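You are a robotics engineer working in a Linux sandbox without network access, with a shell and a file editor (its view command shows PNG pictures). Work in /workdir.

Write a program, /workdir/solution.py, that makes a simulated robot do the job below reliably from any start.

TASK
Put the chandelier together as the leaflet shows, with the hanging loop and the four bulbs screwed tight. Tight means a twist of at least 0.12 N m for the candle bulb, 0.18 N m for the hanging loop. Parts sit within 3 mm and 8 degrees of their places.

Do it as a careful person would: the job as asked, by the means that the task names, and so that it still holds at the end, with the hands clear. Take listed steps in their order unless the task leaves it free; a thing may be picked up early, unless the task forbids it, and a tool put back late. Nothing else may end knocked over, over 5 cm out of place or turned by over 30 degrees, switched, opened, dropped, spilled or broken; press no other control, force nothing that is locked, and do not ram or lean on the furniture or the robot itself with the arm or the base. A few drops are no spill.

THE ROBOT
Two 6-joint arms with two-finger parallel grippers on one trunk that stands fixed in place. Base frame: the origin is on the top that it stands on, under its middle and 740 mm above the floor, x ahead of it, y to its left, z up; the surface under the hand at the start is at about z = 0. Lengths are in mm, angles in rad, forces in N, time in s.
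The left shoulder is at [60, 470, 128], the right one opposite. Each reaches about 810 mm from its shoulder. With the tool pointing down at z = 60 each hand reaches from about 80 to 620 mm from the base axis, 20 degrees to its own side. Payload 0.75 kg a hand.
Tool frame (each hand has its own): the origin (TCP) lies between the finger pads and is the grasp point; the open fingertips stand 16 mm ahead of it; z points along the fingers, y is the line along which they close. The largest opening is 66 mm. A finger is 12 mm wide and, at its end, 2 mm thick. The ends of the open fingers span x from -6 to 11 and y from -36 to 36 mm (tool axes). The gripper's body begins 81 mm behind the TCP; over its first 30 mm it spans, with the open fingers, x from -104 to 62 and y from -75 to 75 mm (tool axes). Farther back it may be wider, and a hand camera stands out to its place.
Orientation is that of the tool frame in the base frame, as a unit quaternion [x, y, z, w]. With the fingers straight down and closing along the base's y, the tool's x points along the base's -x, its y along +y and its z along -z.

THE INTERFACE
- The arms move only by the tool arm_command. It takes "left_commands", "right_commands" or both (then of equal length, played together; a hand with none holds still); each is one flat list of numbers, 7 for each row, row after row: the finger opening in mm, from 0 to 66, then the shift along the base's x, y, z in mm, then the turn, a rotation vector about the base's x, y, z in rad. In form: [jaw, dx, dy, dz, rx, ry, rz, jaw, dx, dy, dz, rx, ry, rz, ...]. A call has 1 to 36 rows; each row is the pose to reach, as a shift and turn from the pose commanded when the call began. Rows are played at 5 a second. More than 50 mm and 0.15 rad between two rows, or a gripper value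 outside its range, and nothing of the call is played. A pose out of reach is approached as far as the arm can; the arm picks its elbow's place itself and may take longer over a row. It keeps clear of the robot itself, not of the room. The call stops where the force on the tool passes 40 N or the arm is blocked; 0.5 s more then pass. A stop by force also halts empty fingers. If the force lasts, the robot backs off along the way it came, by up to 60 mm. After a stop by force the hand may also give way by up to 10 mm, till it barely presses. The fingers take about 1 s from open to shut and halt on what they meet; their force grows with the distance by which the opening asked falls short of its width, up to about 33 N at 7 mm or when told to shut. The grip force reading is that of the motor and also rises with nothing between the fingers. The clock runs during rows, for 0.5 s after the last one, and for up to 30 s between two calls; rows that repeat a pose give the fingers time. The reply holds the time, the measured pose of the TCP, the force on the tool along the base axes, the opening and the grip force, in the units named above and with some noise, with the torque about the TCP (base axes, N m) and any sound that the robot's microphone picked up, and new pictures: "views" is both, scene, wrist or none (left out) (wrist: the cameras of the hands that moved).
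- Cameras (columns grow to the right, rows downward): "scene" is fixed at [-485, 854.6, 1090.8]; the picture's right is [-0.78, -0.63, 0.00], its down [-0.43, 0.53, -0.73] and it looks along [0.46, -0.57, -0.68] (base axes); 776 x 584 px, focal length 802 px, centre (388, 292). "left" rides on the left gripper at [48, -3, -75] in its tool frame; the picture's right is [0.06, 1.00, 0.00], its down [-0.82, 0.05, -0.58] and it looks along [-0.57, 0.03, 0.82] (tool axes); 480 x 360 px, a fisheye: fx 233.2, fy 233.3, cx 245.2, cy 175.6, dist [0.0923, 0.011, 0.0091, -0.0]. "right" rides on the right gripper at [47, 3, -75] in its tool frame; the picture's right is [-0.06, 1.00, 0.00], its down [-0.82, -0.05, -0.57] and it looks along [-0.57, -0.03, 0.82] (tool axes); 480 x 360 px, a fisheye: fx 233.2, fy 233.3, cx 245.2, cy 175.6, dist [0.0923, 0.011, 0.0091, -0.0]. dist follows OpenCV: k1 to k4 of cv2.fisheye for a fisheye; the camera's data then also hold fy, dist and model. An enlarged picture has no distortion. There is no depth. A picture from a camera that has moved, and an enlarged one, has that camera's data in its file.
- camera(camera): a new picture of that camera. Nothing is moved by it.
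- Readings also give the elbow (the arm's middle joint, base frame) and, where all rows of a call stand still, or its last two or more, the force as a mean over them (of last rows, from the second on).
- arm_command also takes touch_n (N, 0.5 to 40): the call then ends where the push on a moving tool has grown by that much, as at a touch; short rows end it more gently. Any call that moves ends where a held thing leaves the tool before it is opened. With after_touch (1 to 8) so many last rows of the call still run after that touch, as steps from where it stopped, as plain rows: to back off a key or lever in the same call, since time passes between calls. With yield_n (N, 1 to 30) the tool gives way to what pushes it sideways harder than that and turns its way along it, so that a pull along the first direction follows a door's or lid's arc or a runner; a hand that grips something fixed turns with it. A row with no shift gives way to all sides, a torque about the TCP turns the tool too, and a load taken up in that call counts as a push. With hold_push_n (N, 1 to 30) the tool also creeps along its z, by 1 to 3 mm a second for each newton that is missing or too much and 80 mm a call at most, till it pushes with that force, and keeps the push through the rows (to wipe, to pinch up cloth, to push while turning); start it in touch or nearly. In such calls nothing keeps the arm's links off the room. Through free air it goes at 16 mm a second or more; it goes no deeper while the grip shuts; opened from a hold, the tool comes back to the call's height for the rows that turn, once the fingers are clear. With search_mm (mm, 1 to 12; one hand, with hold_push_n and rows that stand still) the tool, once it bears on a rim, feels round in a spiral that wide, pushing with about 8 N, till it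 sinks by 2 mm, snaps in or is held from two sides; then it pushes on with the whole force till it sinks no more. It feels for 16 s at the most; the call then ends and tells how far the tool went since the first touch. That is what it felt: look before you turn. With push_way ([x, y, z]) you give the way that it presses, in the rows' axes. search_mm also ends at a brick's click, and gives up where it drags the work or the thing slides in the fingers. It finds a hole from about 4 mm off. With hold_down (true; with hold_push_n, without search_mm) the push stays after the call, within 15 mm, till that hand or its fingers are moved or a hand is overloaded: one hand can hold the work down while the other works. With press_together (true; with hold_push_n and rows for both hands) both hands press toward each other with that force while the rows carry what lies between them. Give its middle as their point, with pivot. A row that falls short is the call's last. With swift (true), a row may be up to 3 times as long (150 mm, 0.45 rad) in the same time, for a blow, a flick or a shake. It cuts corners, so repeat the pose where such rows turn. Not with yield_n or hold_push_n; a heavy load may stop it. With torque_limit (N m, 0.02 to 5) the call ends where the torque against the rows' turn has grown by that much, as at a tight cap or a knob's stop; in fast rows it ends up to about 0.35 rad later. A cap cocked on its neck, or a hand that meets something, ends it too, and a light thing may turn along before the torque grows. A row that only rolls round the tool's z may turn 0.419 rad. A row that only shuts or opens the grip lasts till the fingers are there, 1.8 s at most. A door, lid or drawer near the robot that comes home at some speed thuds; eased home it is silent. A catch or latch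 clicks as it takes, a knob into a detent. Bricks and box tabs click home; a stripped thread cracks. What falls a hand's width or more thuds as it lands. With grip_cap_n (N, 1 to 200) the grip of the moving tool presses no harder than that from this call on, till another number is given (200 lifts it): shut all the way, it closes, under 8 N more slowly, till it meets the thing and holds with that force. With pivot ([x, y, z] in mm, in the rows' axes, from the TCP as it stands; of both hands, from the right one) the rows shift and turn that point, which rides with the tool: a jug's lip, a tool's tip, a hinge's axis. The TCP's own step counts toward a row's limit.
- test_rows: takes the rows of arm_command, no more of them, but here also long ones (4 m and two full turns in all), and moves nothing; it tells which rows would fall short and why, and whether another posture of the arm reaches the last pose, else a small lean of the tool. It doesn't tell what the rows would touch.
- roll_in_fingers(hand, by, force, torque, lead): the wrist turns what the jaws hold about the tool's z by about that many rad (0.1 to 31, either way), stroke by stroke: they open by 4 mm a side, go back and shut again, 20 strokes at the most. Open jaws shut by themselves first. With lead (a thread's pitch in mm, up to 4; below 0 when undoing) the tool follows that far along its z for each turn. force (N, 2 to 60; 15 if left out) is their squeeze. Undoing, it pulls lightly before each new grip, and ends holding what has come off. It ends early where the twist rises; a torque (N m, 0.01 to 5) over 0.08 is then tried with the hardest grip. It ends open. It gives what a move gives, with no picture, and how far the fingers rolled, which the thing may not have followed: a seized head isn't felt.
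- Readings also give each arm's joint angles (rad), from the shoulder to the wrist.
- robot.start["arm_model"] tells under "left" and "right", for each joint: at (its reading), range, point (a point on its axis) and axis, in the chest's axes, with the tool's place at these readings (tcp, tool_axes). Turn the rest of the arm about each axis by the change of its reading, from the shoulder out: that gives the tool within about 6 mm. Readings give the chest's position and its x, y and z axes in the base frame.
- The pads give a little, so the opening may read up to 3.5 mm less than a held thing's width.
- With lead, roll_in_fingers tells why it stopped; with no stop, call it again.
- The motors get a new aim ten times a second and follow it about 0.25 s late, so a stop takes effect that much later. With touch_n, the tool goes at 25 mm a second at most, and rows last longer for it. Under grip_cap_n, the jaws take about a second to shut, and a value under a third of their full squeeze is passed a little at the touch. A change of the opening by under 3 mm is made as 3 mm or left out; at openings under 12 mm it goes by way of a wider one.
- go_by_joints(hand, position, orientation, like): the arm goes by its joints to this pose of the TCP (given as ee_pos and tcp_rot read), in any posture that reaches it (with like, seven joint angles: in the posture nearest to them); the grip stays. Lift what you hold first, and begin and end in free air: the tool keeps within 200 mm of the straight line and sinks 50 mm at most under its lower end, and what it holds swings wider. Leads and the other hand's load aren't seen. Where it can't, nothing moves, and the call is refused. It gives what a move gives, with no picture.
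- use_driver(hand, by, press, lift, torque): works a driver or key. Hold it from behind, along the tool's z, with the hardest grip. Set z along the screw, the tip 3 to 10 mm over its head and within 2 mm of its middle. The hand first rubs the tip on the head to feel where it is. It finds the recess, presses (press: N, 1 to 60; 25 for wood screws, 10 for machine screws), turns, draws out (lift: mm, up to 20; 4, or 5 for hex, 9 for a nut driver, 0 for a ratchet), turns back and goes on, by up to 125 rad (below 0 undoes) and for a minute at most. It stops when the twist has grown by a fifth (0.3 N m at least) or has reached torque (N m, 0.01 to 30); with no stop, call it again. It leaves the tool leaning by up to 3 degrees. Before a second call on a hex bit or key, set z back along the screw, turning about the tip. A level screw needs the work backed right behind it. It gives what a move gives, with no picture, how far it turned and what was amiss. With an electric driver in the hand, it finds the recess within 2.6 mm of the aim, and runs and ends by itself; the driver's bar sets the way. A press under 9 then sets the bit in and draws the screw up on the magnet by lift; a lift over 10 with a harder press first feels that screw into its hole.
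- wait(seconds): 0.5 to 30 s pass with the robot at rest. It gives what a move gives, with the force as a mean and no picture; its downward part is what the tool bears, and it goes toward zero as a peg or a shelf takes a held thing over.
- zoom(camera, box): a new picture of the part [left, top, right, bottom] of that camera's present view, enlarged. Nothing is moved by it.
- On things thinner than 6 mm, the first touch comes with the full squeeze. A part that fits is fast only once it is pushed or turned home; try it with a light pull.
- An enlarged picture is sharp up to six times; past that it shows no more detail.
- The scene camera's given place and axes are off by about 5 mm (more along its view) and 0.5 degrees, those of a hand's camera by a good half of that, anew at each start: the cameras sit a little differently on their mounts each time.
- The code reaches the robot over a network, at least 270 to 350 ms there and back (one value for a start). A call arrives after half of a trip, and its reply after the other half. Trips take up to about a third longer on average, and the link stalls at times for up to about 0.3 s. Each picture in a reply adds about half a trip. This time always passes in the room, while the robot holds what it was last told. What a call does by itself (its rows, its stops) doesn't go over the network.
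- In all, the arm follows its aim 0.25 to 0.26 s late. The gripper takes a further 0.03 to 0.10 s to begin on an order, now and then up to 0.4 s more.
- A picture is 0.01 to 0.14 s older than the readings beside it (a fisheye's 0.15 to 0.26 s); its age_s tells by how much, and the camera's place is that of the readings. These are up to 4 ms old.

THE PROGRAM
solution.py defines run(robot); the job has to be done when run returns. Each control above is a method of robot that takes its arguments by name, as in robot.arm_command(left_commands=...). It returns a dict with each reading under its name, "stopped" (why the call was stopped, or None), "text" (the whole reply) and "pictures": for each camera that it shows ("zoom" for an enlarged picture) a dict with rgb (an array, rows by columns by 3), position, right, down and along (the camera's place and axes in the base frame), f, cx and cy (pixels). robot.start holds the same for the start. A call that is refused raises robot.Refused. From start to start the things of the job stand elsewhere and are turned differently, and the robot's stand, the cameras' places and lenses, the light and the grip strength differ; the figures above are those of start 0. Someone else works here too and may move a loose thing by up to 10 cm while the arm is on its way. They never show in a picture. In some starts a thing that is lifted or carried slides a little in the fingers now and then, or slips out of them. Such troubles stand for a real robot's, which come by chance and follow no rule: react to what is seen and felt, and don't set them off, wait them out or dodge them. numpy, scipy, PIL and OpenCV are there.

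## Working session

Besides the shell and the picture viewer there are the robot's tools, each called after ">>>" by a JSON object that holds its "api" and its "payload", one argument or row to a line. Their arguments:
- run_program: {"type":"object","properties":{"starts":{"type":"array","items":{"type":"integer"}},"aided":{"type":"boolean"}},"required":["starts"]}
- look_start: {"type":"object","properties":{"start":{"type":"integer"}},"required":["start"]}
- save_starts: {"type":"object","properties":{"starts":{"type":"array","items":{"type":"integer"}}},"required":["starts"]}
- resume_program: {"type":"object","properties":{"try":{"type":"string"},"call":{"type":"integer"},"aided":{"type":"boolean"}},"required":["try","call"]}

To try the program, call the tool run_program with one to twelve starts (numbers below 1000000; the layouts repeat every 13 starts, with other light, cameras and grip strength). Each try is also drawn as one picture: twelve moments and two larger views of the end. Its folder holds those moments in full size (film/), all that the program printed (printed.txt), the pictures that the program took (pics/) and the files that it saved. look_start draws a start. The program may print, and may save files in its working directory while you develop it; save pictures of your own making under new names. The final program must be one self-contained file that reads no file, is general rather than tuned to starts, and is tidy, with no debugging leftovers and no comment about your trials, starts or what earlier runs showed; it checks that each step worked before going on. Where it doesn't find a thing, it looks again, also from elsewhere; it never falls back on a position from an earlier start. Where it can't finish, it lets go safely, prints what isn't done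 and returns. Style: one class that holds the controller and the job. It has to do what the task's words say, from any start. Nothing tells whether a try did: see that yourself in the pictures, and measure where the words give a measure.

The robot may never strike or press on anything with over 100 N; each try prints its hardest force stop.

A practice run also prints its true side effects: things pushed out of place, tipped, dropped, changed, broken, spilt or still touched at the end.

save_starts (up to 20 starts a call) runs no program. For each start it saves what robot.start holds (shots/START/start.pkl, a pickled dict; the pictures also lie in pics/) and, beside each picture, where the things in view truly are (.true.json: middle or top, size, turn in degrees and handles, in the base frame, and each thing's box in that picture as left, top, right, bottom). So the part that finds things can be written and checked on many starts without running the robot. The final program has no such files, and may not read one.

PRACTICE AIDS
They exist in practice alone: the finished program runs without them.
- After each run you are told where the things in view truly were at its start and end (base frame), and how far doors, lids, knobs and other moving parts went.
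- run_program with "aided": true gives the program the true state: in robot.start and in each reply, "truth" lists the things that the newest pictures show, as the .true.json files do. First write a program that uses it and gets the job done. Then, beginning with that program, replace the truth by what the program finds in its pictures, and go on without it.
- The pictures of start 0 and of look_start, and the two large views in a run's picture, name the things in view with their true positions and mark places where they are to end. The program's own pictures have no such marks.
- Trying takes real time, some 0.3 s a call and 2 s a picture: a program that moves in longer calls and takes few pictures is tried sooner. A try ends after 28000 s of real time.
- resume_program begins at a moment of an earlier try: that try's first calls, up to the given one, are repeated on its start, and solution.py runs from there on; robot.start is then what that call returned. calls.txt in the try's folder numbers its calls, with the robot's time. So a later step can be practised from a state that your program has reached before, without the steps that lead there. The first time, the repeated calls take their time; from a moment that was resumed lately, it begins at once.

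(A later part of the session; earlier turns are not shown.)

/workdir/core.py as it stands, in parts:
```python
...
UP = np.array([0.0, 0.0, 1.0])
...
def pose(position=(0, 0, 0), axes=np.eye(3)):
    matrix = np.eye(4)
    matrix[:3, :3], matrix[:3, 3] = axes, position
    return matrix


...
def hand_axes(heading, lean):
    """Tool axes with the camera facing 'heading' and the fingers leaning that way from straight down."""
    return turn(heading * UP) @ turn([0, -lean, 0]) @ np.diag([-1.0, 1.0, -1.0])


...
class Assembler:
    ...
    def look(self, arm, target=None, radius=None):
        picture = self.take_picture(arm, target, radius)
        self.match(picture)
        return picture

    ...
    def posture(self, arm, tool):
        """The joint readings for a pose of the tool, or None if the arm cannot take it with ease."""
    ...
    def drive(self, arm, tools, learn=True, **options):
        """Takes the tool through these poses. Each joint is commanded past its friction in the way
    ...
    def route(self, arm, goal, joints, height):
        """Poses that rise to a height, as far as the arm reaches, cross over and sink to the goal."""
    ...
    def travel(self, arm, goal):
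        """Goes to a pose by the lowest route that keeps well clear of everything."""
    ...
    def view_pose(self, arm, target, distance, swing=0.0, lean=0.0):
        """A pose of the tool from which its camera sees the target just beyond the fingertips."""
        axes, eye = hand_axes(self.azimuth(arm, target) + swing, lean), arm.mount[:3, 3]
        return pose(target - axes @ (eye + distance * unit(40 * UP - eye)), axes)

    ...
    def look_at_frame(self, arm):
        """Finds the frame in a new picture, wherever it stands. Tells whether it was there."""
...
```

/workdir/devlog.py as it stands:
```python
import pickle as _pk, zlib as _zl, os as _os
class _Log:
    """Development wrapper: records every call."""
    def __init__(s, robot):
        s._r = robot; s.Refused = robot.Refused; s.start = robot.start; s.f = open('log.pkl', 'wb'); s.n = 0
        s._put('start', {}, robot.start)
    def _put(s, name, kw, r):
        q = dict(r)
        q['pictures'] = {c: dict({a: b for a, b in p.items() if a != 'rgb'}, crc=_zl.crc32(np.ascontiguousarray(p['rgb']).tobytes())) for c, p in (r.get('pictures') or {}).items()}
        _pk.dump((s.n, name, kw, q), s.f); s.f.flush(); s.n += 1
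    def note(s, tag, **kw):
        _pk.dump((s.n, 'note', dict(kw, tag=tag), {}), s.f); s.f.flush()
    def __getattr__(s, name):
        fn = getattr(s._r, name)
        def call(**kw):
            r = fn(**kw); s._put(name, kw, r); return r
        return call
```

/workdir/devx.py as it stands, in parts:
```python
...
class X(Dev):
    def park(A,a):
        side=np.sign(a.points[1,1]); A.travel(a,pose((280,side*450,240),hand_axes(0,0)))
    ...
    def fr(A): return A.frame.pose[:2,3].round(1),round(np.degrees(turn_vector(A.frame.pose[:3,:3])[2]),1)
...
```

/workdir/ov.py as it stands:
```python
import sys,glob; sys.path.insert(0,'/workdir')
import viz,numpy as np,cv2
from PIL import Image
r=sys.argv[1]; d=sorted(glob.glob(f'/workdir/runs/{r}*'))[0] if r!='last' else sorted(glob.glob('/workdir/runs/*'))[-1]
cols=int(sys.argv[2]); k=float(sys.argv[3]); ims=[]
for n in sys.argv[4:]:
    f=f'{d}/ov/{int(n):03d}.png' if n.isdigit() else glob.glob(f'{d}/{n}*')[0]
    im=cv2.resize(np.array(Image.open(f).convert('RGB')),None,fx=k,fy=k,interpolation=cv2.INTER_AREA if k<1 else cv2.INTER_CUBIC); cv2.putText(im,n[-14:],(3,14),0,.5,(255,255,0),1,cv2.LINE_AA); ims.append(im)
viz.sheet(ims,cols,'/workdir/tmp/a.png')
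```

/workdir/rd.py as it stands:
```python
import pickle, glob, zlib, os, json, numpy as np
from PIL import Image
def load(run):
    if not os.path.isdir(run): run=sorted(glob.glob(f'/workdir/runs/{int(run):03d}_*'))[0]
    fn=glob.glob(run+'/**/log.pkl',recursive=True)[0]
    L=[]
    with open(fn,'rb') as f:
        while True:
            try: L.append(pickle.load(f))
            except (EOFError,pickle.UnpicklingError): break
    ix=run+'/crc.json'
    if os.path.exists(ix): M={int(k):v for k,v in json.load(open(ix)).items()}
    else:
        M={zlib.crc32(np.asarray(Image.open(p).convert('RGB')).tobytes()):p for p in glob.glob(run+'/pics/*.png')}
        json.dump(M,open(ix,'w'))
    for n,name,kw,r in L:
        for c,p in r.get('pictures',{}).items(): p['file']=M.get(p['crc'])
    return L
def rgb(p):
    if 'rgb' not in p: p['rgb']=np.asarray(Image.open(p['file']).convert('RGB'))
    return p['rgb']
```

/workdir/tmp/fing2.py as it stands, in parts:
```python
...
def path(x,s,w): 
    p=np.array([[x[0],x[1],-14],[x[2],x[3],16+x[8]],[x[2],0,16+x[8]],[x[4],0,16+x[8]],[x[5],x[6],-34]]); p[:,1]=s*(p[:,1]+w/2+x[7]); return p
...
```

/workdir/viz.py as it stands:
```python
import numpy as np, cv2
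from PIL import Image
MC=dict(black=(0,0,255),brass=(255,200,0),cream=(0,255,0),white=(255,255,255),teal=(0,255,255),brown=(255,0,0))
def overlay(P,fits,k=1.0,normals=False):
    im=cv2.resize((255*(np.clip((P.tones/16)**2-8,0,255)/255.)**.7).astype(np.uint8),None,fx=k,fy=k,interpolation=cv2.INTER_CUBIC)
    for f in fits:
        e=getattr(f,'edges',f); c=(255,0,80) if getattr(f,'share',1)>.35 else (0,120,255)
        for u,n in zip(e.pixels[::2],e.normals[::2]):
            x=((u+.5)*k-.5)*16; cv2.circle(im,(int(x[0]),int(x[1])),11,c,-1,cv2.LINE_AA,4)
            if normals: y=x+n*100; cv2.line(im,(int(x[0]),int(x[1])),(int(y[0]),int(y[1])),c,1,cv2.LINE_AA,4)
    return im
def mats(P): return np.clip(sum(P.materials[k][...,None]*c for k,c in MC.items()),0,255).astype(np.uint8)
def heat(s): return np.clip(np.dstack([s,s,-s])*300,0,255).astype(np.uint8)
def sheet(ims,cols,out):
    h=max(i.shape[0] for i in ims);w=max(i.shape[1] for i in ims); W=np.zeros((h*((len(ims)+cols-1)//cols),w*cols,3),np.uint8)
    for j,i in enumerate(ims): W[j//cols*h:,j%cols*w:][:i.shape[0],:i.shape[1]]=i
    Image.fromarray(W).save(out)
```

View /workdir/tmp/b.png

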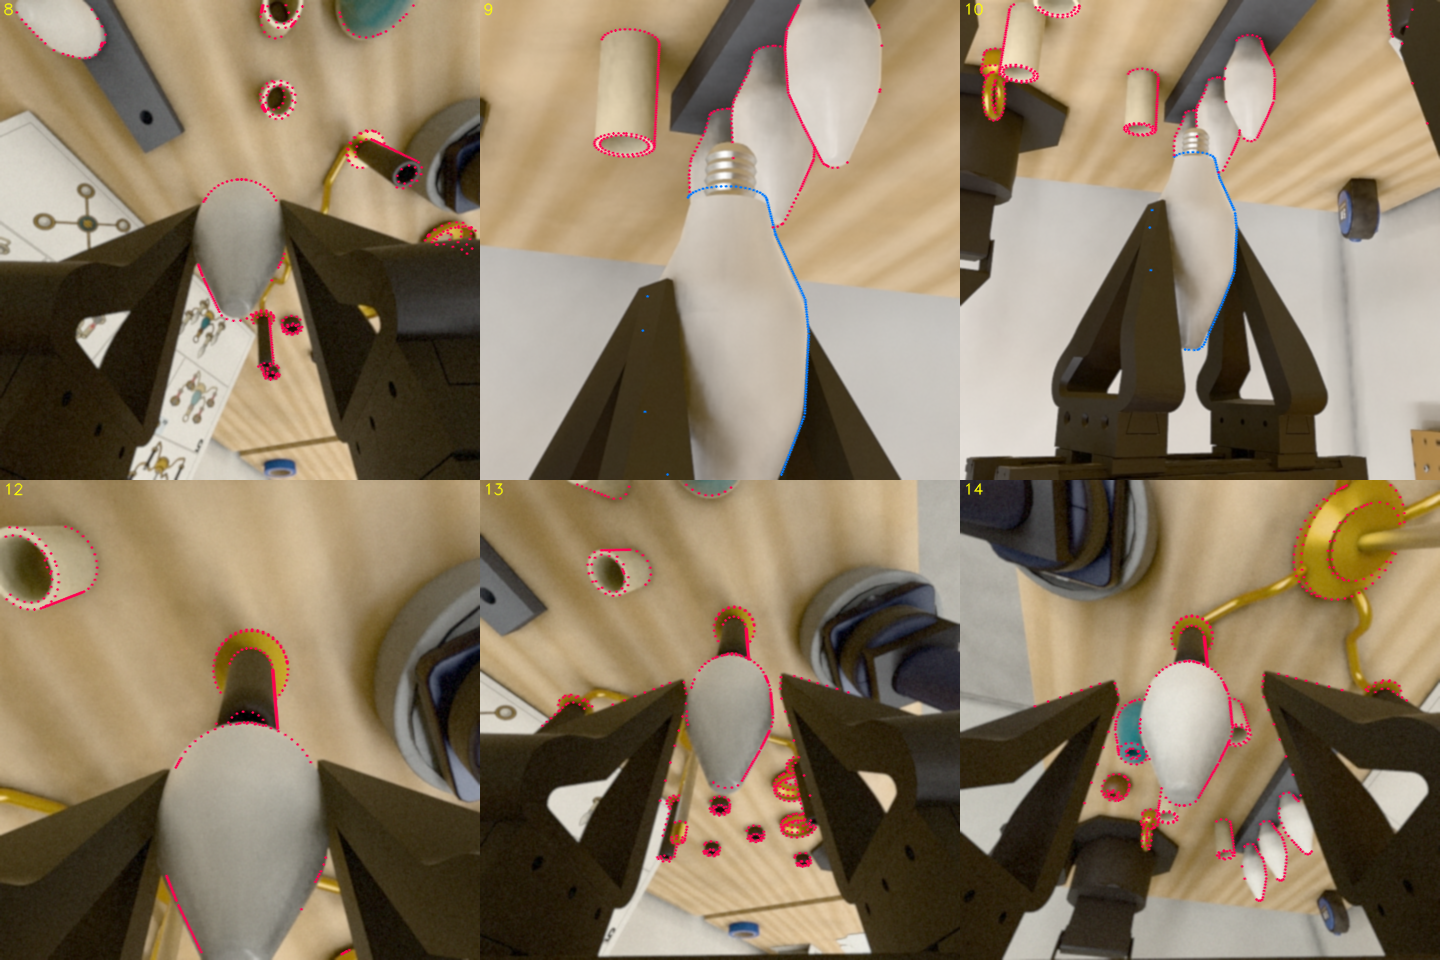

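View /workdir/tmp/a.png

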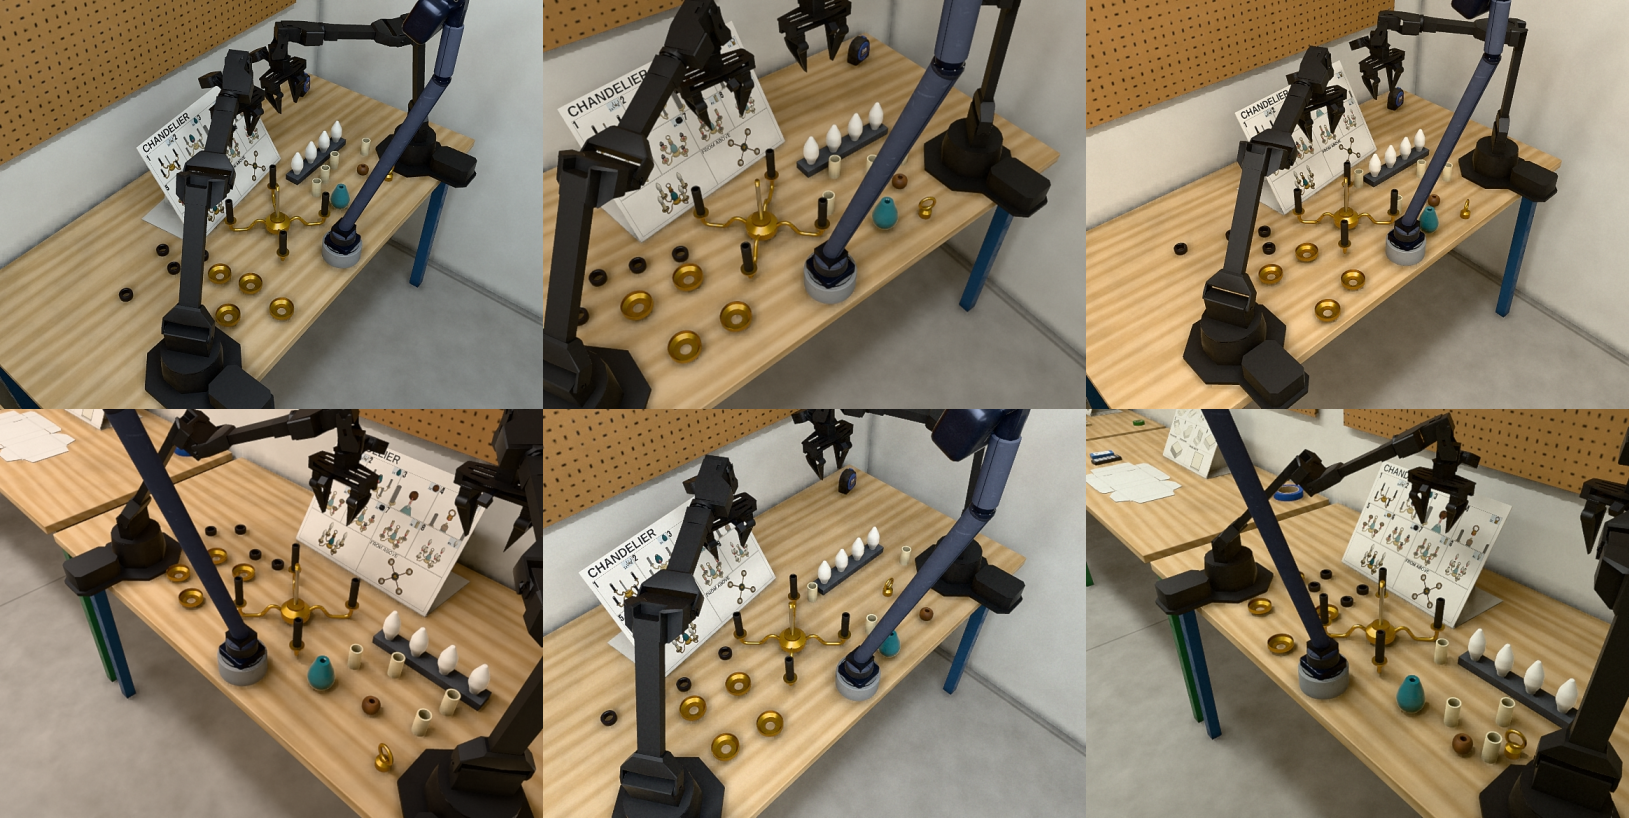

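```bash
cd /workdir && cat > solution.py <<'E'
import sys; sys.path.insert(0,'/workdir')
from devx import *
def run(robot):
    t0=time.time(); A=X(robot); A.verbose=False; A.quiet=True
    for a in A.arms:
        side=np.sign(a.points[1,1]); A.drive(a,sum(A.route(a,g:=pose((230,side*330,260),hand_axes(-side*.7,0)),A.posture(a,g),290),[]))
    for a in A.arms:
        side=np.sign(a.points[1,1]); c=np.array([190,0,60.])
        for dist,sw,lean in[(400,0,.3),(330,.8*side,0.25),(300,-.7*side,0.1)]:
            if A.frame.pose is not None: c=A.frame.pose[:3,3]+60*UP
            g=A.view_pose(a,c,dist,sw,lean)
            if A.posture(a,g) is None: print('skip',a.name,dist); continue
            A.travel(a,g); ok=A.look_at_frame(a)
            if not ok: print('no frame',a.name,dist)
        for xy,sw,lean in (((90,220*side),-.9*side,-.1),((130,330*side),-1.2*side,-.3),((290,300*side),0,-.1),((300,200*side),.9*side,.15)):
            c=np.r_[xy,10.]; g=A.view_pose(a,c,330,sw,lean)
            if A.posture(a,g) is None: print('skip',a.name,xy); continue
            A.travel(a,g); A.look(a); A.look(a,c+[0,0,0],170)
        A.park(a)
    print(A.fr(),round(time.time()-t0),A.last['clock'])
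E
sed -i 's/^    def __init__(s,robot):\n        s.np=0/&/' devrun.py
```

```text
(no output)
```

>>> {"api": "run_program", "payload": {
  "starts": [0,1,2,3,4,6,7,8,10,11,12,18],
  "aided": true
}}

```text
start 0: the program ran to its end; ended at 107 s after 40 calls; force stops 0; side effects: none; picture: runs/024_start0/film.png
truly, at the start (base frame, mm): drip dish middle [6.0, 237.0, 9.0], turned -91.0 degrees; candle collar middle [268.0, 233.0, 8.0], turned -97.0 degrees; candle sleeve middle [184.0, -143.0, 25.0], turned -89.0 degrees; drip dish middle [91.0, 329.0, 9.0], turned -71.0 degrees; candle collar middle [361.0, 284.0, 8.0], turned -70.0 degrees; candle sleeve middle [199.0, -206.0, 25.0], turned -102.0 degrees; drip dish middle [190.0, 251.0, 9.0], turned -89.0 degrees; candle collar middle [294.0, 308.0, 8.0], turned -88.0 degrees; candle sleeve middle [214.0, -276.0, 25.0], turned -71.0 degrees; drip dish middle [111.0, 226.0, 9.0], turned -100.0 degrees; candle collar middle [323.0, 437.0, 8.0], turned -75.0 degrees; candle sleeve middle [177.0, -390.0, 25.0], turned -122.0 degrees; center vase middle [106.0, -148.0, 34.0], turned -65.0 degrees; neck bead middle [131.0, -305.0, 14.0], turned -86.0 degrees; candle bulb middle [270.0, -166.0, 50.0], turned -90.0 degrees; candle bulb middle [270.0, -232.0, 50.0], turned -90.0 degrees
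truly, at the end (base frame, mm): drip dish middle [6.0, 237.0, 9.0], turned -91.0 degrees; candle collar middle [268.0, 233.0, 8.0], turned -97.0 degrees; candle sleeve middle [184.0, -143.0, 25.0], turned -89.0 degrees; drip dish middle [91.0, 329.0, 9.0], turned -71.0 degrees; candle collar middle [361.0, 284.0, 8.0], turned -70.0 degrees; candle sleeve middle [199.0, -206.0, 25.0], turned -102.0 degrees; drip dish middle [190.0, 251.0, 9.0], turned -89.0 degrees; candle collar middle [294.0, 308.0, 8.0], turned -88.0 degrees; candle sleeve middle [214.0, -276.0, 25.0], turned -71.0 degrees; drip dish middle [111.0, 226.0, 9.0], turned -100.0 degrees; candle collar middle [323.0, 437.0, 8.0], turned -75.0 degrees; candle sleeve middle [177.0, -390.0, 25.0], turned -122.0 degrees; center vase middle [106.0, -148.0, 34.0], turned -65.0 degrees; neck bead middle [131.0, -305.0, 14.0], turned -86.0 degrees; candle bulb middle [270.0, -166.0, 50.0], turned -90.0 degrees; candle bulb middle [270.0, -232.0, 50.0], turned -90.0 degrees
(array([180.7,  30.8]), np.float64(-0.5)) 80 107.3

start 1: the program ran to its end; ended at 109 s after 40 calls; force stops 0; side effects: none; picture: runs/024_start1/film.png
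truly, at the start (base frame, mm): drip dish middle [42.0, 186.0, 9.0], turned -96.0 degrees; candle collar middle [231.0, 196.0, 8.0], turned -91.0 degrees; candle sleeve middle [144.0, -113.0, 25.0], turned -72.0 degrees; drip dish middle [47.0, 288.0, 9.0], turned -87.0 degrees; candle collar middle [258.0, 275.0, 8.0], turned -93.0 degrees; candle sleeve middle [220.0, -194.0, 25.0], turned -55.0 degrees; drip dish middle [171.0, 212.0, 9.0], turned -88.0 degrees; candle collar middle [279.0, 348.0, 8.0], turned -101.0 degrees; candle sleeve middle [168.0, -262.0, 25.0], turned -64.0 degrees; drip dish middle [174.0, 316.0, 9.0], turned -82.0 degrees; candle collar middle [220.0, 409.0, 8.0], turned -79.0 degrees; candle sleeve middle [156.0, -346.0, 25.0], turned -64.0 degrees; center vase middle [44.0, -185.0, 34.0], turned -112.0 degrees; neck bead middle [103.0, -287.0, 14.0], turned -111.0 degrees; candle bulb middle [270.0, -166.0, 50.0], turned -90.0 degrees; candle bulb middle [270.0, -232.0, 50.0], turned -90.0 degrees
truly, at the end (base frame, mm): drip dish middle [42.0, 186.0, 9.0], turned -96.0 degrees; candle collar middle [231.0, 196.0, 8.0], turned -91.0 degrees; candle sleeve middle [144.0, -113.0, 25.0], turned -72.0 degrees; drip dish middle [47.0, 288.0, 9.0], turned -87.0 degrees; candle collar middle [258.0, 275.0, 8.0], turned -93.0 degrees; candle sleeve middle [220.0, -194.0, 25.0], turned -55.0 degrees; drip dish middle [171.0, 212.0, 9.0], turned -88.0 degrees; candle collar middle [279.0, 348.0, 8.0], turned -101.0 degrees; candle sleeve middle [168.0, -262.0, 25.0], turned -64.0 degrees; drip dish middle [174.0, 316.0, 9.0], turned -82.0 degrees; candle collar middle [220.0, 409.0, 8.0], turned -79.0 degrees; candle sleeve middle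 [156.0, -346.0, 25.0], turned -64.0 degrees; center vase middle [44.0, -185.0, 34.0], turned -112.0 degrees; neck bead middle [103.0, -287.0, 14.0], turned -111.0 degrees; candle bulb middle [270.0, -166.0, 50.0], turned -90.0 degrees; candle bulb middle [270.0, -232.0, 50.0], turned -90.0 degrees
(array([180.2,  29.3]), np.float64(-0.0)) 79 109.2

start 2: the program ran to its end; ended at 108 s after 40 calls; force stops 0; side effects: none; picture: runs/024_start2/film.png
truly, at the start (base frame, mm): drip dish middle [14.0, 169.0, 9.0], turned -124.0 degrees; candle collar middle [303.0, 212.0, 8.0], turned -51.0 degrees; candle sleeve middle [286.0, -116.0, 25.0], turned -65.0 degrees; drip dish middle [-14.0, 275.0, 9.0], turned -93.0 degrees; candle collar middle [350.0, 282.0, 8.0], turned -86.0 degrees; candle sleeve middle [124.0, -105.0, 25.0], turned -102.0 degrees; drip dish middle [163.0, 186.0, 9.0], turned -89.0 degrees; candle collar middle [243.0, 243.0, 8.0], turned -61.0 degrees; candle sleeve middle [128.0, -327.0, 25.0], turned -80.0 degrees; drip dish middle [164.0, 297.0, 9.0], turned -62.0 degrees; candle collar middle [396.0, 404.0, 8.0], turned -113.0 degrees; candle sleeve middle [192.0, -284.0, 25.0], turned -81.0 degrees; center vase middle [18.0, -109.0, 34.0], turned -106.0 degrees; neck bead middle [76.0, -204.0, 14.0], turned -91.0 degrees; candle bulb middle [270.0, -166.0, 50.0], turned -90.0 degrees; candle bulb middle [270.0, -232.0, 50.0], turned -90.0 degrees
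truly, at the end (base frame, mm): drip dish middle [14.0, 169.0, 9.0], turned -124.0 degrees; candle collar middle [303.0, 212.0, 8.0], turned -51.0 degrees; candle sleeve middle [286.0, -116.0, 25.0], turned -65.0 degrees; drip dish middle [-14.0, 275.0, 9.0], turned -93.0 degrees; candle collar middle [350.0, 282.0, 8.0], turned -86.0 degrees; candle sleeve middle [124.0, -105.0, 25.0], turned -102.0 degrees; drip dish middle [163.0, 186.0, 9.0], turned -89.0 degrees; candle collar middle [243.0, 243.0, 8.0], turned -61.0 degrees; candle sleeve middle [128.0, -327.0, 25.0], turned -80.0 degrees; drip dish middle [164.0, 297.0, 9.0], turned -62.0 degrees; candle collar middle [396.0, 404.0, 8.0], turned -113.0 degrees; candle sleeve middle [192.0, -284.0, 25.0], turned -81.0 degrees; center vase middle [18.0, -109.0, 34.0], turned -106.0 degrees; neck bead middle [76.0, -204.0, 14.0], turned -91.0 degrees; candle bulb middle [270.0, -166.0, 50.0], turned -90.0 degrees; candle bulb middle [270.0, -232.0, 50.0], turned -90.0 degrees
(array([184.5,  30.4]), np.float64(-0.0)) 79 108.1

start 3: the program ran to its end; ended at 104 s after 40 calls; force stops 0; side effects: none; picture: runs/024_start3/film.png
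truly, at the start (base frame, mm): drip dish middle [48.0, 238.0, 9.0], turned -92.0 degrees; candle collar middle [288.0, 191.0, 8.0], turned -68.0 degrees; candle sleeve middle [169.0, -153.0, 25.0], turned -80.0 degrees; drip dish middle [82.0, 334.0, 9.0], turned -88.0 degrees; candle collar middle [275.0, 262.0, 8.0], turned -75.0 degrees; candle sleeve middle [210.0, -225.0, 25.0], turned -87.0 degrees; drip dish middle [201.0, 225.0, 9.0], turned -100.0 degrees; candle collar middle [325.0, 377.0, 8.0], turned -67.0 degrees; candle sleeve middle [131.0, -336.0, 25.0], turned -104.0 degrees; drip dish middle [195.0, 325.0, 9.0], turned -55.0 degrees; candle collar middle [260.0, 428.0, 8.0], turned -52.0 degrees; candle sleeve middle [207.0, -348.0, 25.0], turned -76.0 degrees; center vase middle [84.0, -137.0, 34.0], turned -111.0 degrees; neck bead middle [104.0, -246.0, 14.0], turned -103.0 degrees; candle bulb middle [270.0, -166.0, 50.0], turned -90.0 degrees; candle bulb middle [270.0, -232.0, 50.0], turned -90.0 degrees
truly, at the end (base frame, mm): drip dish middle [48.0, 238.0, 9.0], turned -92.0 degrees; candle collar middle [288.0, 191.0, 8.0], turned -68.0 degrees; candle sleeve middle [169.0, -153.0, 25.0], turned -80.0 degrees; drip dish middle [82.0, 334.0, 9.0], turned -88.0 degrees; candle collar middle [275.0, 262.0, 8.0], turned -75.0 degrees; candle sleeve middle [210.0, -225.0, 25.0], turned -87.0 degrees; drip dish middle [201.0, 225.0, 9.0], turned -100.0 degrees; candle collar middle [325.0, 377.0, 8.0], turned -67.0 degrees; candle sleeve middle [131.0, -336.0, 25.0], turned -104.0 degrees; drip dish middle [195.0, 325.0, 9.0], turned -55.0 degrees; candle collar middle [260.0, 428.0, 8.0], turned -52.0 degrees; candle sleeve middle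 [207.0, -348.0, 25.0], turned -76.0 degrees; center vase middle [84.0, -137.0, 34.0], turned -111.0 degrees; neck bead middle [104.0, -246.0, 14.0], turned -103.0 degrees; candle bulb middle [270.0, -166.0, 50.0], turned -90.0 degrees; candle bulb middle [270.0, -232.0, 50.0], turned -90.0 degrees
(array([191.4,  28. ]), np.float64(-0.2)) 79 103.8

start 4: the program ran to its end; ended at 103 s after 40 calls; force stops 0; side effects: none; picture: runs/024_start4/film.png
truly, at the start (base frame, mm): drip dish middle [56.0, 216.0, 9.0], turned -76.0 degrees; candle collar middle [274.0, 168.0, 8.0], turned -90.0 degrees; candle sleeve middle [79.0, -137.0, 25.0], turned -122.0 degrees; drip dish middle [81.0, 316.0, 9.0], turned -65.0 degrees; candle collar middle [270.0, 289.0, 8.0], turned -90.0 degrees; candle sleeve middle [260.0, -111.0, 25.0], turned -62.0 degrees; drip dish middle [183.0, 201.0, 9.0], turned -81.0 degrees; candle collar middle [285.0, 349.0, 8.0], turned -96.0 degrees; drip dish middle [203.0, 311.0, 9.0], turned -80.0 degrees; candle collar middle [312.0, 454.0, 8.0], turned -63.0 degrees; candle sleeve middle [178.0, -400.0, 25.0], turned -60.0 degrees; center vase middle [8.0, -121.0, 34.0], turned -119.0 degrees; neck bead middle [8.0, -273.0, 14.0], turned -72.0 degrees; candle bulb middle [270.0, -166.0, 50.0], turned -90.0 degrees; candle bulb middle [270.0, -232.0, 50.0], turned -90.0 degrees; candle bulb middle [270.0, -298.0, 50.0], turned -90.0 degrees
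truly, at the end (base frame, mm): drip dish middle [56.0, 216.0, 9.0], turned -76.0 degrees; candle collar middle [274.0, 168.0, 8.0], turned -90.0 degrees; candle sleeve middle [79.0, -137.0, 25.0], turned -122.0 degrees; drip dish middle [81.0, 316.0, 9.0], turned -65.0 degrees; candle collar middle [270.0, 289.0, 8.0], turned -90.0 degrees; candle sleeve middle [260.0, -111.0, 25.0], turned -62.0 degrees; drip dish middle [183.0, 201.0, 9.0], turned -81.0 degrees; candle collar middle [285.0, 349.0, 8.0], turned -96.0 degrees; candle sleeve middle [73.0, -278.0, 25.0], turned -69.0 degrees; drip dish middle [203.0, 311.0, 9.0], turned -80.0 degrees; candle collar middle [312.0, 454.0, 8.0], turned -63.0 degrees; candle sleeve middle [178.0, -400.0, 25.0], turned -60.0 degrees; center vase middle [8.0, -121.0, 34.0], turned -119.0 degrees; neck bead middle [8.0, -273.0, 14.0], turned -72.0 degrees; candle bulb middle [270.0, -166.0, 50.0], turned -90.0 degrees; candle bulb middle [270.0, -232.0, 50.0], turned -90.0 degrees
(array([187.9,  29.9]), np.float64(-0.4)) 75 103.0

start 6: the program ran to its end; ended at 106 s after 40 calls; force stops 0; side effects: none; picture: runs/024_start6/film.png
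truly, at the start (base frame, mm): drip dish middle [-1.0, 152.0, 9.0], turned -95.0 degrees; candle collar middle [222.0, 189.0, 8.0], turned -94.0 degrees; candle sleeve middle [228.0, -110.0, 25.0], turned -87.0 degrees; drip dish middle [45.0, 309.0, 9.0], turned -79.0 degrees; candle collar middle [290.0, 205.0, 8.0], turned -59.0 degrees; candle sleeve middle [108.0, -238.0, 25.0], turned -87.0 degrees; drip dish middle [151.0, 181.0, 9.0], turned -84.0 degrees; candle collar middle [204.0, 298.0, 8.0], turned -90.0 degrees; candle sleeve middle [180.0, -301.0, 25.0], turned -106.0 degrees; drip dish middle [189.0, 369.0, 9.0], turned -100.0 degrees; candle collar middle [268.0, 330.0, 8.0], turned -81.0 degrees; candle sleeve middle [94.0, -333.0, 25.0], turned -26.0 degrees; center vase middle [81.0, -160.0, 34.0], turned -75.0 degrees; neck bead middle [73.0, -290.0, 14.0], turned -127.0 degrees; candle bulb middle [270.0, -166.0, 50.0], turned -90.0 degrees; candle bulb middle [270.0, -232.0, 50.0], turned -90.0 degrees
truly, at the end (base frame, mm): drip dish middle [-1.0, 152.0, 9.0], turned -95.0 degrees; candle collar middle [222.0, 189.0, 8.0], turned -94.0 degrees; candle sleeve middle [228.0, -110.0, 25.0], turned -87.0 degrees; drip dish middle [45.0, 309.0, 9.0], turned -79.0 degrees; candle collar middle [290.0, 205.0, 8.0], turned -59.0 degrees; candle sleeve middle [108.0, -238.0, 25.0], turned -87.0 degrees; drip dish middle [151.0, 181.0, 9.0], turned -84.0 degrees; candle collar middle [204.0, 298.0, 8.0], turned -90.0 degrees; candle sleeve middle [180.0, -301.0, 25.0], turned -106.0 degrees; drip dish middle [189.0, 369.0, 9.0], turned -100.0 degrees; candle collar middle [268.0, 330.0, 8.0], turned -81.0 degrees; candle sleeve middle [94.0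, -333.0, 25.0], turned -26.0 degrees; center vase middle [81.0, -160.0, 34.0], turned -75.0 degrees; neck bead middle [73.0, -290.0, 14.0], turned -127.0 degrees; candle bulb middle [270.0, -166.0, 50.0], turned -90.0 degrees; candle bulb middle [270.0, -232.0, 50.0], turned -90.0 degrees
(array([186.6,  30.1]), np.float64(-0.6)) 80 105.6

start 7: the program ran to its end; ended at 109 s after 40 calls; force stops 0; side effects: none; picture: runs/024_start7/film.png
truly, at the start (base frame, mm): drip dish middle [19.0, 218.0, 9.0], turned -80.0 degrees; candle collar middle [306.0, 172.0, 8.0], turned -81.0 degrees; candle sleeve middle [124.0, -172.0, 25.0], turned -76.0 degrees; drip dish middle [14.0, 326.0, 9.0], turned -69.0 degrees; candle collar middle [243.0, 278.0, 8.0], turned -60.0 degrees; candle sleeve middle [187.0, -106.0, 25.0], turned -102.0 degrees; drip dish middle [137.0, 228.0, 9.0], turned -84.0 degrees; candle collar middle [314.0, 349.0, 8.0], turned -116.0 degrees; candle sleeve middle [105.0, -242.0, 25.0], turned -89.0 degrees; drip dish middle [166.0, 347.0, 9.0], turned -89.0 degrees; candle collar middle [190.0, 432.0, 8.0], turned -128.0 degrees; candle sleeve middle [189.0, -355.0, 25.0], turned -118.0 degrees; center vase middle [60.0, -166.0, 34.0], turned -86.0 degrees; neck bead middle [11.0, -246.0, 14.0], turned -59.0 degrees; candle bulb middle [270.0, -166.0, 50.0], turned -90.0 degrees; candle bulb middle [270.0, -232.0, 50.0], turned -90.0 degrees
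truly, at the end (base frame, mm): drip dish middle [19.0, 218.0, 9.0], turned -80.0 degrees; candle collar middle [306.0, 172.0, 8.0], turned -81.0 degrees; candle sleeve middle [124.0, -172.0, 25.0], turned -76.0 degrees; drip dish middle [14.0, 326.0, 9.0], turned -69.0 degrees; candle collar middle [243.0, 278.0, 8.0], turned -60.0 degrees; candle sleeve middle [187.0, -106.0, 25.0], turned -102.0 degrees; drip dish middle [137.0, 228.0, 9.0], turned -84.0 degrees; candle collar middle [314.0, 349.0, 8.0], turned -116.0 degrees; candle sleeve middle [105.0, -242.0, 25.0], turned -89.0 degrees; drip dish middle [166.0, 347.0, 9.0], turned -89.0 degrees; candle collar middle [190.0, 432.0, 8.0], turned -128.0 degrees; candle sleeve middle [189.0, -355.0, 25.0], turned -118.0 degrees; center vase middle [60.0, -166.0, 34.0], turned -86.0 degrees; neck bead middle [11.0, -246.0, 14.0], turned -59.0 degrees; candle bulb middle [270.0, -166.0, 50.0], turned -90.0 degrees; candle bulb middle [270.0, -232.0, 50.0], turned -90.0 degrees
(array([187.6,  28.5]), np.float64(-0.3)) 78 108.5

start 8: the program ran to its end; ended at 104 s after 40 calls; force stops 0; side effects: none; picture: runs/024_start8/film.png
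truly, at the start (base frame, mm): drip dish middle [6.0, 201.0, 9.0], turned -75.0 degrees; candle collar middle [351.0, 186.0, 8.0], turned -59.0 degrees; candle sleeve middle [254.0, -114.0, 25.0], turned -70.0 degrees; drip dish middle [72.0, 305.0, 9.0], turned -95.0 degrees; candle collar middle [265.0, 249.0, 8.0], turned -85.0 degrees; candle sleeve middle [125.0, -143.0, 25.0], turned -86.0 degrees; drip dish middle [138.0, 218.0, 9.0], turned -70.0 degrees; candle collar middle [366.0, 289.0, 8.0], turned -94.0 degrees; candle sleeve middle [209.0, -254.0, 25.0], turned -73.0 degrees; drip dish middle [187.0, 310.0, 9.0], turned -93.0 degrees; candle collar middle [351.0, 422.0, 8.0], turned -106.0 degrees; candle sleeve middle [122.0, -332.0, 25.0], turned -111.0 degrees; center vase middle [2.0, -98.0, 34.0], turned -85.0 degrees; neck bead middle [109.0, -242.0, 14.0], turned -86.0 degrees; candle bulb middle [270.0, -166.0, 50.0], turned -90.0 degrees; candle bulb middle [270.0, -232.0, 50.0], turned -90.0 degrees
truly, at the end (base frame, mm): drip dish middle [6.0, 201.0, 9.0], turned -75.0 degrees; candle collar middle [351.0, 186.0, 8.0], turned -59.0 degrees; candle sleeve middle [254.0, -114.0, 25.0], turned -70.0 degrees; drip dish middle [72.0, 305.0, 9.0], turned -95.0 degrees; candle collar middle [265.0, 249.0, 8.0], turned -85.0 degrees; candle sleeve middle [125.0, -143.0, 25.0], turned -86.0 degrees; drip dish middle [138.0, 218.0, 9.0], turned -70.0 degrees; candle collar middle [366.0, 289.0, 8.0], turned -94.0 degrees; candle sleeve middle [209.0, -254.0, 25.0], turned -73.0 degrees; drip dish middle [187.0, 310.0, 9.0], turned -93.0 degrees; candle collar middle [351.0, 422.0, 8.0], turned -106.0 degrees; candle sleeve middle [122.0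, -332.0, 25.0], turned -111.0 degrees; center vase middle [2.0, -98.0, 34.0], turned -85.0 degrees; neck bead middle [109.0, -242.0, 14.0], turned -86.0 degrees; candle bulb middle [270.0, -166.0, 50.0], turned -90.0 degrees; candle bulb middle [270.0, -232.0, 50.0], turned -90.0 degrees
(array([189.4,  31.8]), np.float64(0.6)) 77 103.7

start 10: the program ran to its end; ended at 108 s after 40 calls; force stops 0; side effects: none; picture: runs/024_start10/film.png
truly, at the start (base frame, mm): drip dish middle [45.0, 194.0, 9.0], turned -121.0 degrees; candle collar middle [298.0, 184.0, 8.0], turned -111.0 degrees; candle sleeve middle [215.0, -147.0, 25.0], turned -90.0 degrees; drip dish middle [77.0, 281.0, 9.0], turned -84.0 degrees; candle collar middle [365.0, 278.0, 8.0], turned -89.0 degrees; candle sleeve middle [169.0, -142.0, 25.0], turned -59.0 degrees; drip dish middle [171.0, 214.0, 9.0], turned -88.0 degrees; candle collar middle [263.0, 278.0, 8.0], turned -96.0 degrees; candle sleeve middle [203.0, -211.0, 25.0], turned -78.0 degrees; drip dish middle [171.0, 368.0, 9.0], turned -62.0 degrees; candle collar middle [246.0, 369.0, 8.0], turned -67.0 degrees; candle sleeve middle [130.0, -284.0, 25.0], turned -126.0 degrees; center vase middle [100.0, -149.0, 34.0], turned -83.0 degrees; neck bead middle [73.0, -218.0, 14.0], turned -71.0 degrees; candle bulb middle [270.0, -166.0, 50.0], turned -90.0 degrees; candle bulb middle [270.0, -232.0, 50.0], turned -90.0 degrees
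truly, at the end (base frame, mm): drip dish middle [45.0, 194.0, 9.0], turned -121.0 degrees; candle collar middle [298.0, 184.0, 8.0], turned -111.0 degrees; candle sleeve middle [215.0, -147.0, 25.0], turned -90.0 degrees; drip dish middle [77.0, 281.0, 9.0], turned -84.0 degrees; candle collar middle [365.0, 278.0, 8.0], turned -89.0 degrees; candle sleeve middle [169.0, -142.0, 25.0], turned -59.0 degrees; drip dish middle [171.0, 214.0, 9.0], turned -88.0 degrees; candle collar middle [263.0, 278.0, 8.0], turned -96.0 degrees; candle sleeve middle [203.0, -211.0, 25.0], turned -78.0 degrees; drip dish middle [171.0, 368.0, 9.0], turned -62.0 degrees; candle collar middle [246.0, 369.0, 8.0], turned -67.0 degrees; candle sleeve middle [130.0, -284.0, 25.0], turned -126.0 degrees; center vase middle [100.0, -149.0, 34.0], turned -83.0 degrees; neck bead middle [73.0, -218.0, 14.0], turned -71.0 degrees; candle bulb middle [270.0, -166.0, 50.0], turned -90.0 degrees; candle bulb middle [270.0, -232.0, 50.0], turned -90.0 degrees
(array([183. ,  29.6]), np.float64(0.2)) 81 107.9

start 11: the program ran to its end; ended at 108 s after 40 calls; force stops 0; side effects: none; picture: runs/024_start11/film.png
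truly, at the start (base frame, mm): drip dish middle [8.0, 234.0, 9.0], turned -76.0 degrees; candle collar middle [350.0, 135.0, 8.0], turned -83.0 degrees; candle sleeve middle [217.0, -167.0, 25.0], turned -78.0 degrees; drip dish middle [11.0, 323.0, 9.0], turned -83.0 degrees; candle collar middle [207.0, 340.0, 8.0], turned -87.0 degrees; candle sleeve middle [192.0, -105.0, 25.0], turned -81.0 degrees; drip dish middle [181.0, 224.0, 9.0], turned -61.0 degrees; candle collar middle [269.0, 299.0, 8.0], turned -60.0 degrees; candle sleeve middle [185.0, -307.0, 25.0], turned -64.0 degrees; drip dish middle [138.0, 342.0, 9.0], turned -82.0 degrees; candle collar middle [345.0, 341.0, 8.0], turned -66.0 degrees; candle sleeve middle [199.0, -392.0, 25.0], turned -78.0 degrees; center vase middle [54.0, -170.0, 34.0], turned -103.0 degrees; neck bead middle [114.0, -249.0, 14.0], turned -119.0 degrees; candle bulb middle [270.0, -166.0, 50.0], turned -90.0 degrees; candle bulb middle [270.0, -232.0, 50.0], turned -90.0 degrees
truly, at the end (base frame, mm): drip dish middle [8.0, 234.0, 9.0], turned -76.0 degrees; candle collar middle [350.0, 135.0, 8.0], turned -83.0 degrees; candle sleeve middle [217.0, -167.0, 25.0], turned -78.0 degrees; drip dish middle [11.0, 323.0, 9.0], turned -83.0 degrees; candle collar middle [207.0, 340.0, 8.0], turned -87.0 degrees; candle sleeve middle [192.0, -105.0, 25.0], turned -81.0 degrees; drip dish middle [181.0, 224.0, 9.0], turned -61.0 degrees; candle collar middle [269.0, 299.0, 8.0], turned -60.0 degrees; candle sleeve middle [185.0, -307.0, 25.0], turned -64.0 degrees; drip dish middle [138.0, 342.0, 9.0], turned -82.0 degrees; candle collar middle [345.0, 341.0, 8.0], turned -66.0 degrees; candle sleeve middle [199.0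, -392.0, 25.0], turned -78.0 degrees; center vase middle [54.0, -170.0, 34.0], turned -103.0 degrees; neck bead middle [114.0, -249.0, 14.0], turned -119.0 degrees; candle bulb middle [270.0, -166.0, 50.0], turned -90.0 degrees; candle bulb middle [270.0, -232.0, 50.0], turned -90.0 degrees
(array([186.8,  30.7]), np.float64(0.2)) 81 107.8

start 12: the program ran to its end; ended at 106 s after 40 calls; force stops 0; side effects: none; picture: runs/024_start12/film.png
truly, at the start (base frame, mm): drip dish middle [70.0, 188.0, 9.0], turned -98.0 degrees; candle collar middle [305.0, 234.0, 8.0], turned -97.0 degrees; candle sleeve middle [159.0, -122.0, 25.0], turned -96.0 degrees; drip dish middle [66.0, 321.0, 9.0], turned -118.0 degrees; candle collar middle [294.0, 297.0, 8.0], turned -86.0 degrees; candle sleeve middle [221.0, -256.0, 25.0], turned -90.0 degrees; drip dish middle [188.0, 215.0, 9.0], turned -86.0 degrees; candle collar middle [261.0, 363.0, 8.0], turned -101.0 degrees; candle sleeve middle [163.0, -214.0, 25.0], turned -55.0 degrees; drip dish middle [160.0, 337.0, 9.0], turned -117.0 degrees; candle collar middle [313.0, 366.0, 8.0], turned -87.0 degrees; candle sleeve middle [197.0, -364.0, 25.0], turned -53.0 degrees; center vase middle [92.0, -128.0, 34.0], turned -112.0 degrees; neck bead middle [131.0, -266.0, 14.0], turned -90.0 degrees; candle bulb middle [270.0, -166.0, 50.0], turned -90.0 degrees; candle bulb middle [270.0, -232.0, 50.0], turned -90.0 degrees
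truly, at the end (base frame, mm): drip dish middle [70.0, 188.0, 9.0], turned -98.0 degrees; candle collar middle [305.0, 234.0, 8.0], turned -97.0 degrees; candle sleeve middle [159.0, -122.0, 25.0], turned -96.0 degrees; drip dish middle [66.0, 321.0, 9.0], turned -118.0 degrees; candle collar middle [294.0, 297.0, 8.0], turned -86.0 degrees; candle sleeve middle [221.0, -256.0, 25.0], turned -90.0 degrees; drip dish middle [188.0, 215.0, 9.0], turned -86.0 degrees; candle collar middle [261.0, 363.0, 8.0], turned -101.0 degrees; candle sleeve middle [163.0, -214.0, 25.0], turned -55.0 degrees; drip dish middle [160.0, 337.0, 9.0], turned -117.0 degrees; candle collar middle [313.0, 366.0, 8.0], turned -87.0 degrees; candle sleeve middle [197.0, -364.0, 25.0], turned -53.0 degrees; center vase middle [92.0, -128.0, 34.0], turned -112.0 degrees; neck bead middle [131.0, -266.0, 14.0], turned -90.0 degrees; candle bulb middle [270.0, -166.0, 50.0], turned -90.0 degrees; candle bulb middle [270.0, -232.0, 50.0], turned -90.0 degrees
(array([186.6,  31.9]), np.float64(0.1)) 81 106.0

start 18: the program ran to its end; ended at 103 s after 40 calls; force stops 0; side effects: none; picture: runs/024_start18/film.png
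truly, at the start (base frame, mm): drip dish middle [58.0, 203.0, 9.0], turned -76.0 degrees; candle collar middle [241.0, 234.0, 8.0], turned -119.0 degrees; candle sleeve middle [200.0, -154.0, 25.0], turned -104.0 degrees; drip dish middle [42.0, 301.0, 9.0], turned -100.0 degrees; candle collar middle [288.0, 291.0, 8.0], turned -91.0 degrees; candle sleeve middle [201.0, -256.0, 25.0], turned -87.0 degrees; drip dish middle [141.0, 189.0, 9.0], turned -101.0 degrees; candle collar middle [218.0, 328.0, 8.0], turned -81.0 degrees; candle sleeve middle [90.0, -242.0, 25.0], turned -101.0 degrees; drip dish middle [154.0, 350.0, 9.0], turned -85.0 degrees; candle collar middle [263.0, 411.0, 8.0], turned -60.0 degrees; candle sleeve middle [157.0, -256.0, 25.0], turned -92.0 degrees; center vase middle [34.0, -149.0, 34.0], turned -62.0 degrees; neck bead middle [107.0, -126.0, 14.0], turned -90.0 degrees; candle bulb middle [270.0, -166.0, 50.0], turned -90.0 degrees; candle bulb middle [270.0, -232.0, 50.0], turned -90.0 degrees
truly, at the end (base frame, mm): drip dish middle [58.0, 203.0, 9.0], turned -76.0 degrees; candle collar middle [241.0, 234.0, 8.0], turned -119.0 degrees; candle sleeve middle [200.0, -154.0, 25.0], turned -104.0 degrees; drip dish middle [42.0, 301.0, 9.0], turned -100.0 degrees; candle collar middle [288.0, 291.0, 8.0], turned -91.0 degrees; candle sleeve middle [201.0, -256.0, 25.0], turned -87.0 degrees; drip dish middle [141.0, 189.0, 9.0], turned -101.0 degrees; candle collar middle [218.0, 328.0, 8.0], turned -81.0 degrees; candle sleeve middle [90.0, -242.0, 25.0], turned -101.0 degrees; drip dish middle [154.0, 350.0, 9.0], turned -85.0 degrees; candle collar middle [263.0, 411.0, 8.0], turned -60.0 degrees; candle sleeve middle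 [157.0, -256.0, 25.0], turned -92.0 degrees; center vase middle [34.0, -149.0, 34.0], turned -62.0 degrees; neck bead middle [107.0, -126.0, 14.0], turned -90.0 degrees; candle bulb middle [270.0, -166.0, 50.0], turned -90.0 degrees; candle bulb middle [270.0, -232.0, 50.0], turned -90.0 degrees
(array([181.6,  30.1]), np.float64(0.8)) 78 103.2
```

```bash
cd /workdir; cat runs/024_start0/calls.txt | head -50 | cut -c1-120; python - <<'E'
import sys; sys.path.insert(0,'/workdir')
import rd
L=rd.load('runs/024_start3'); print(L[0][3].keys()); print(L[0][3]['truth'] if not isinstance(L[0][3]['truth'],list) else L[0][3]['truth'][:2])
names=set()
for n,name,kw,r in L:
    T=r.get('truth') or []
    T=T['things'] if isinstance(T,dict) else T
    for t in T: names.add(t['name'])
print(names)
E
python ov.py 024_start3 4 0.75 3 4 5 6 7 8 9 10 11 14 15 16 17 18 19 20
```

```text
1 5.3 s arm_command
2 10.4 s arm_command
3 14.3 s arm_command
4 14.6 s camera
5 20.1 s arm_command
6 20.6 s camera
7 28.2 s arm_command
8 28.6 s camera
9 33.0 s arm_command
10 33.5 s camera
11 34.0 s zoom
12 37.6 s arm_command
13 38.1 s camera
14 38.7 s zoom
15 44.9 s arm_command
16 45.3 s camera
17 45.9 s zoom
18 51.6 s arm_command
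19 51.9 s camera
20 52.5 s zoom
21 58.2 s arm_command
22 62.2 s arm_command
23 62.6 s camera
24 68.4 s arm_command
25 68.8 s camera
26 77.1 s arm_command
27 77.4 s camera
28 82.3 s arm_command
29 82.6 s camera
30 83.4 s zoom
31 86.8 s arm_command
32 87.2 s camera
33 87.8 s zoom
34 94.0 s arm_command
35 94.4 s camera
36 95.0 s zoom
37 100.8 s arm_command
38 101.1 s camera
39 101.7 s zoom
40 107.3 s arm_command
dict_keys(['stopped', 'text', 'clock', 'left_ee_pos', 'left_tcp_rot', 'left_contact_force', 'left_moment', 'left_gripper_width', 'left_grasp_force', 'left_joint angles', 'left_elbow', 'right_ee_pos', 'right_tcp_rot', 'right_contact_force', 'right_moment', 'right_gripper_width', 'right_grasp_force', 'right_joint angles', 'right_elbow', 'chest position', 'chest axes', 'truth', 'pictures', 'arm_model'])
[{'name': 'drip dish', 'centre': [48.0, 238.0, 9.0], 'size': [58.0, 55.0, 17.0], 'yaw': -92.0, 'tilt': 0, 'foot_top_z': [0.0, 17.0]}, {'name': 'candle collar', 'centre': [288.0, 191.0, 8.0], 'size': [33.0, 31.0, 16.0], 'yaw': -68.0, 'tilt': 0, 'foot_top_z': [0.0, 16.0]}]
{'center vase', 'candle sleeve', 'neck bead', 'drip dish', 'candle bulb', 'candle collar'}
```

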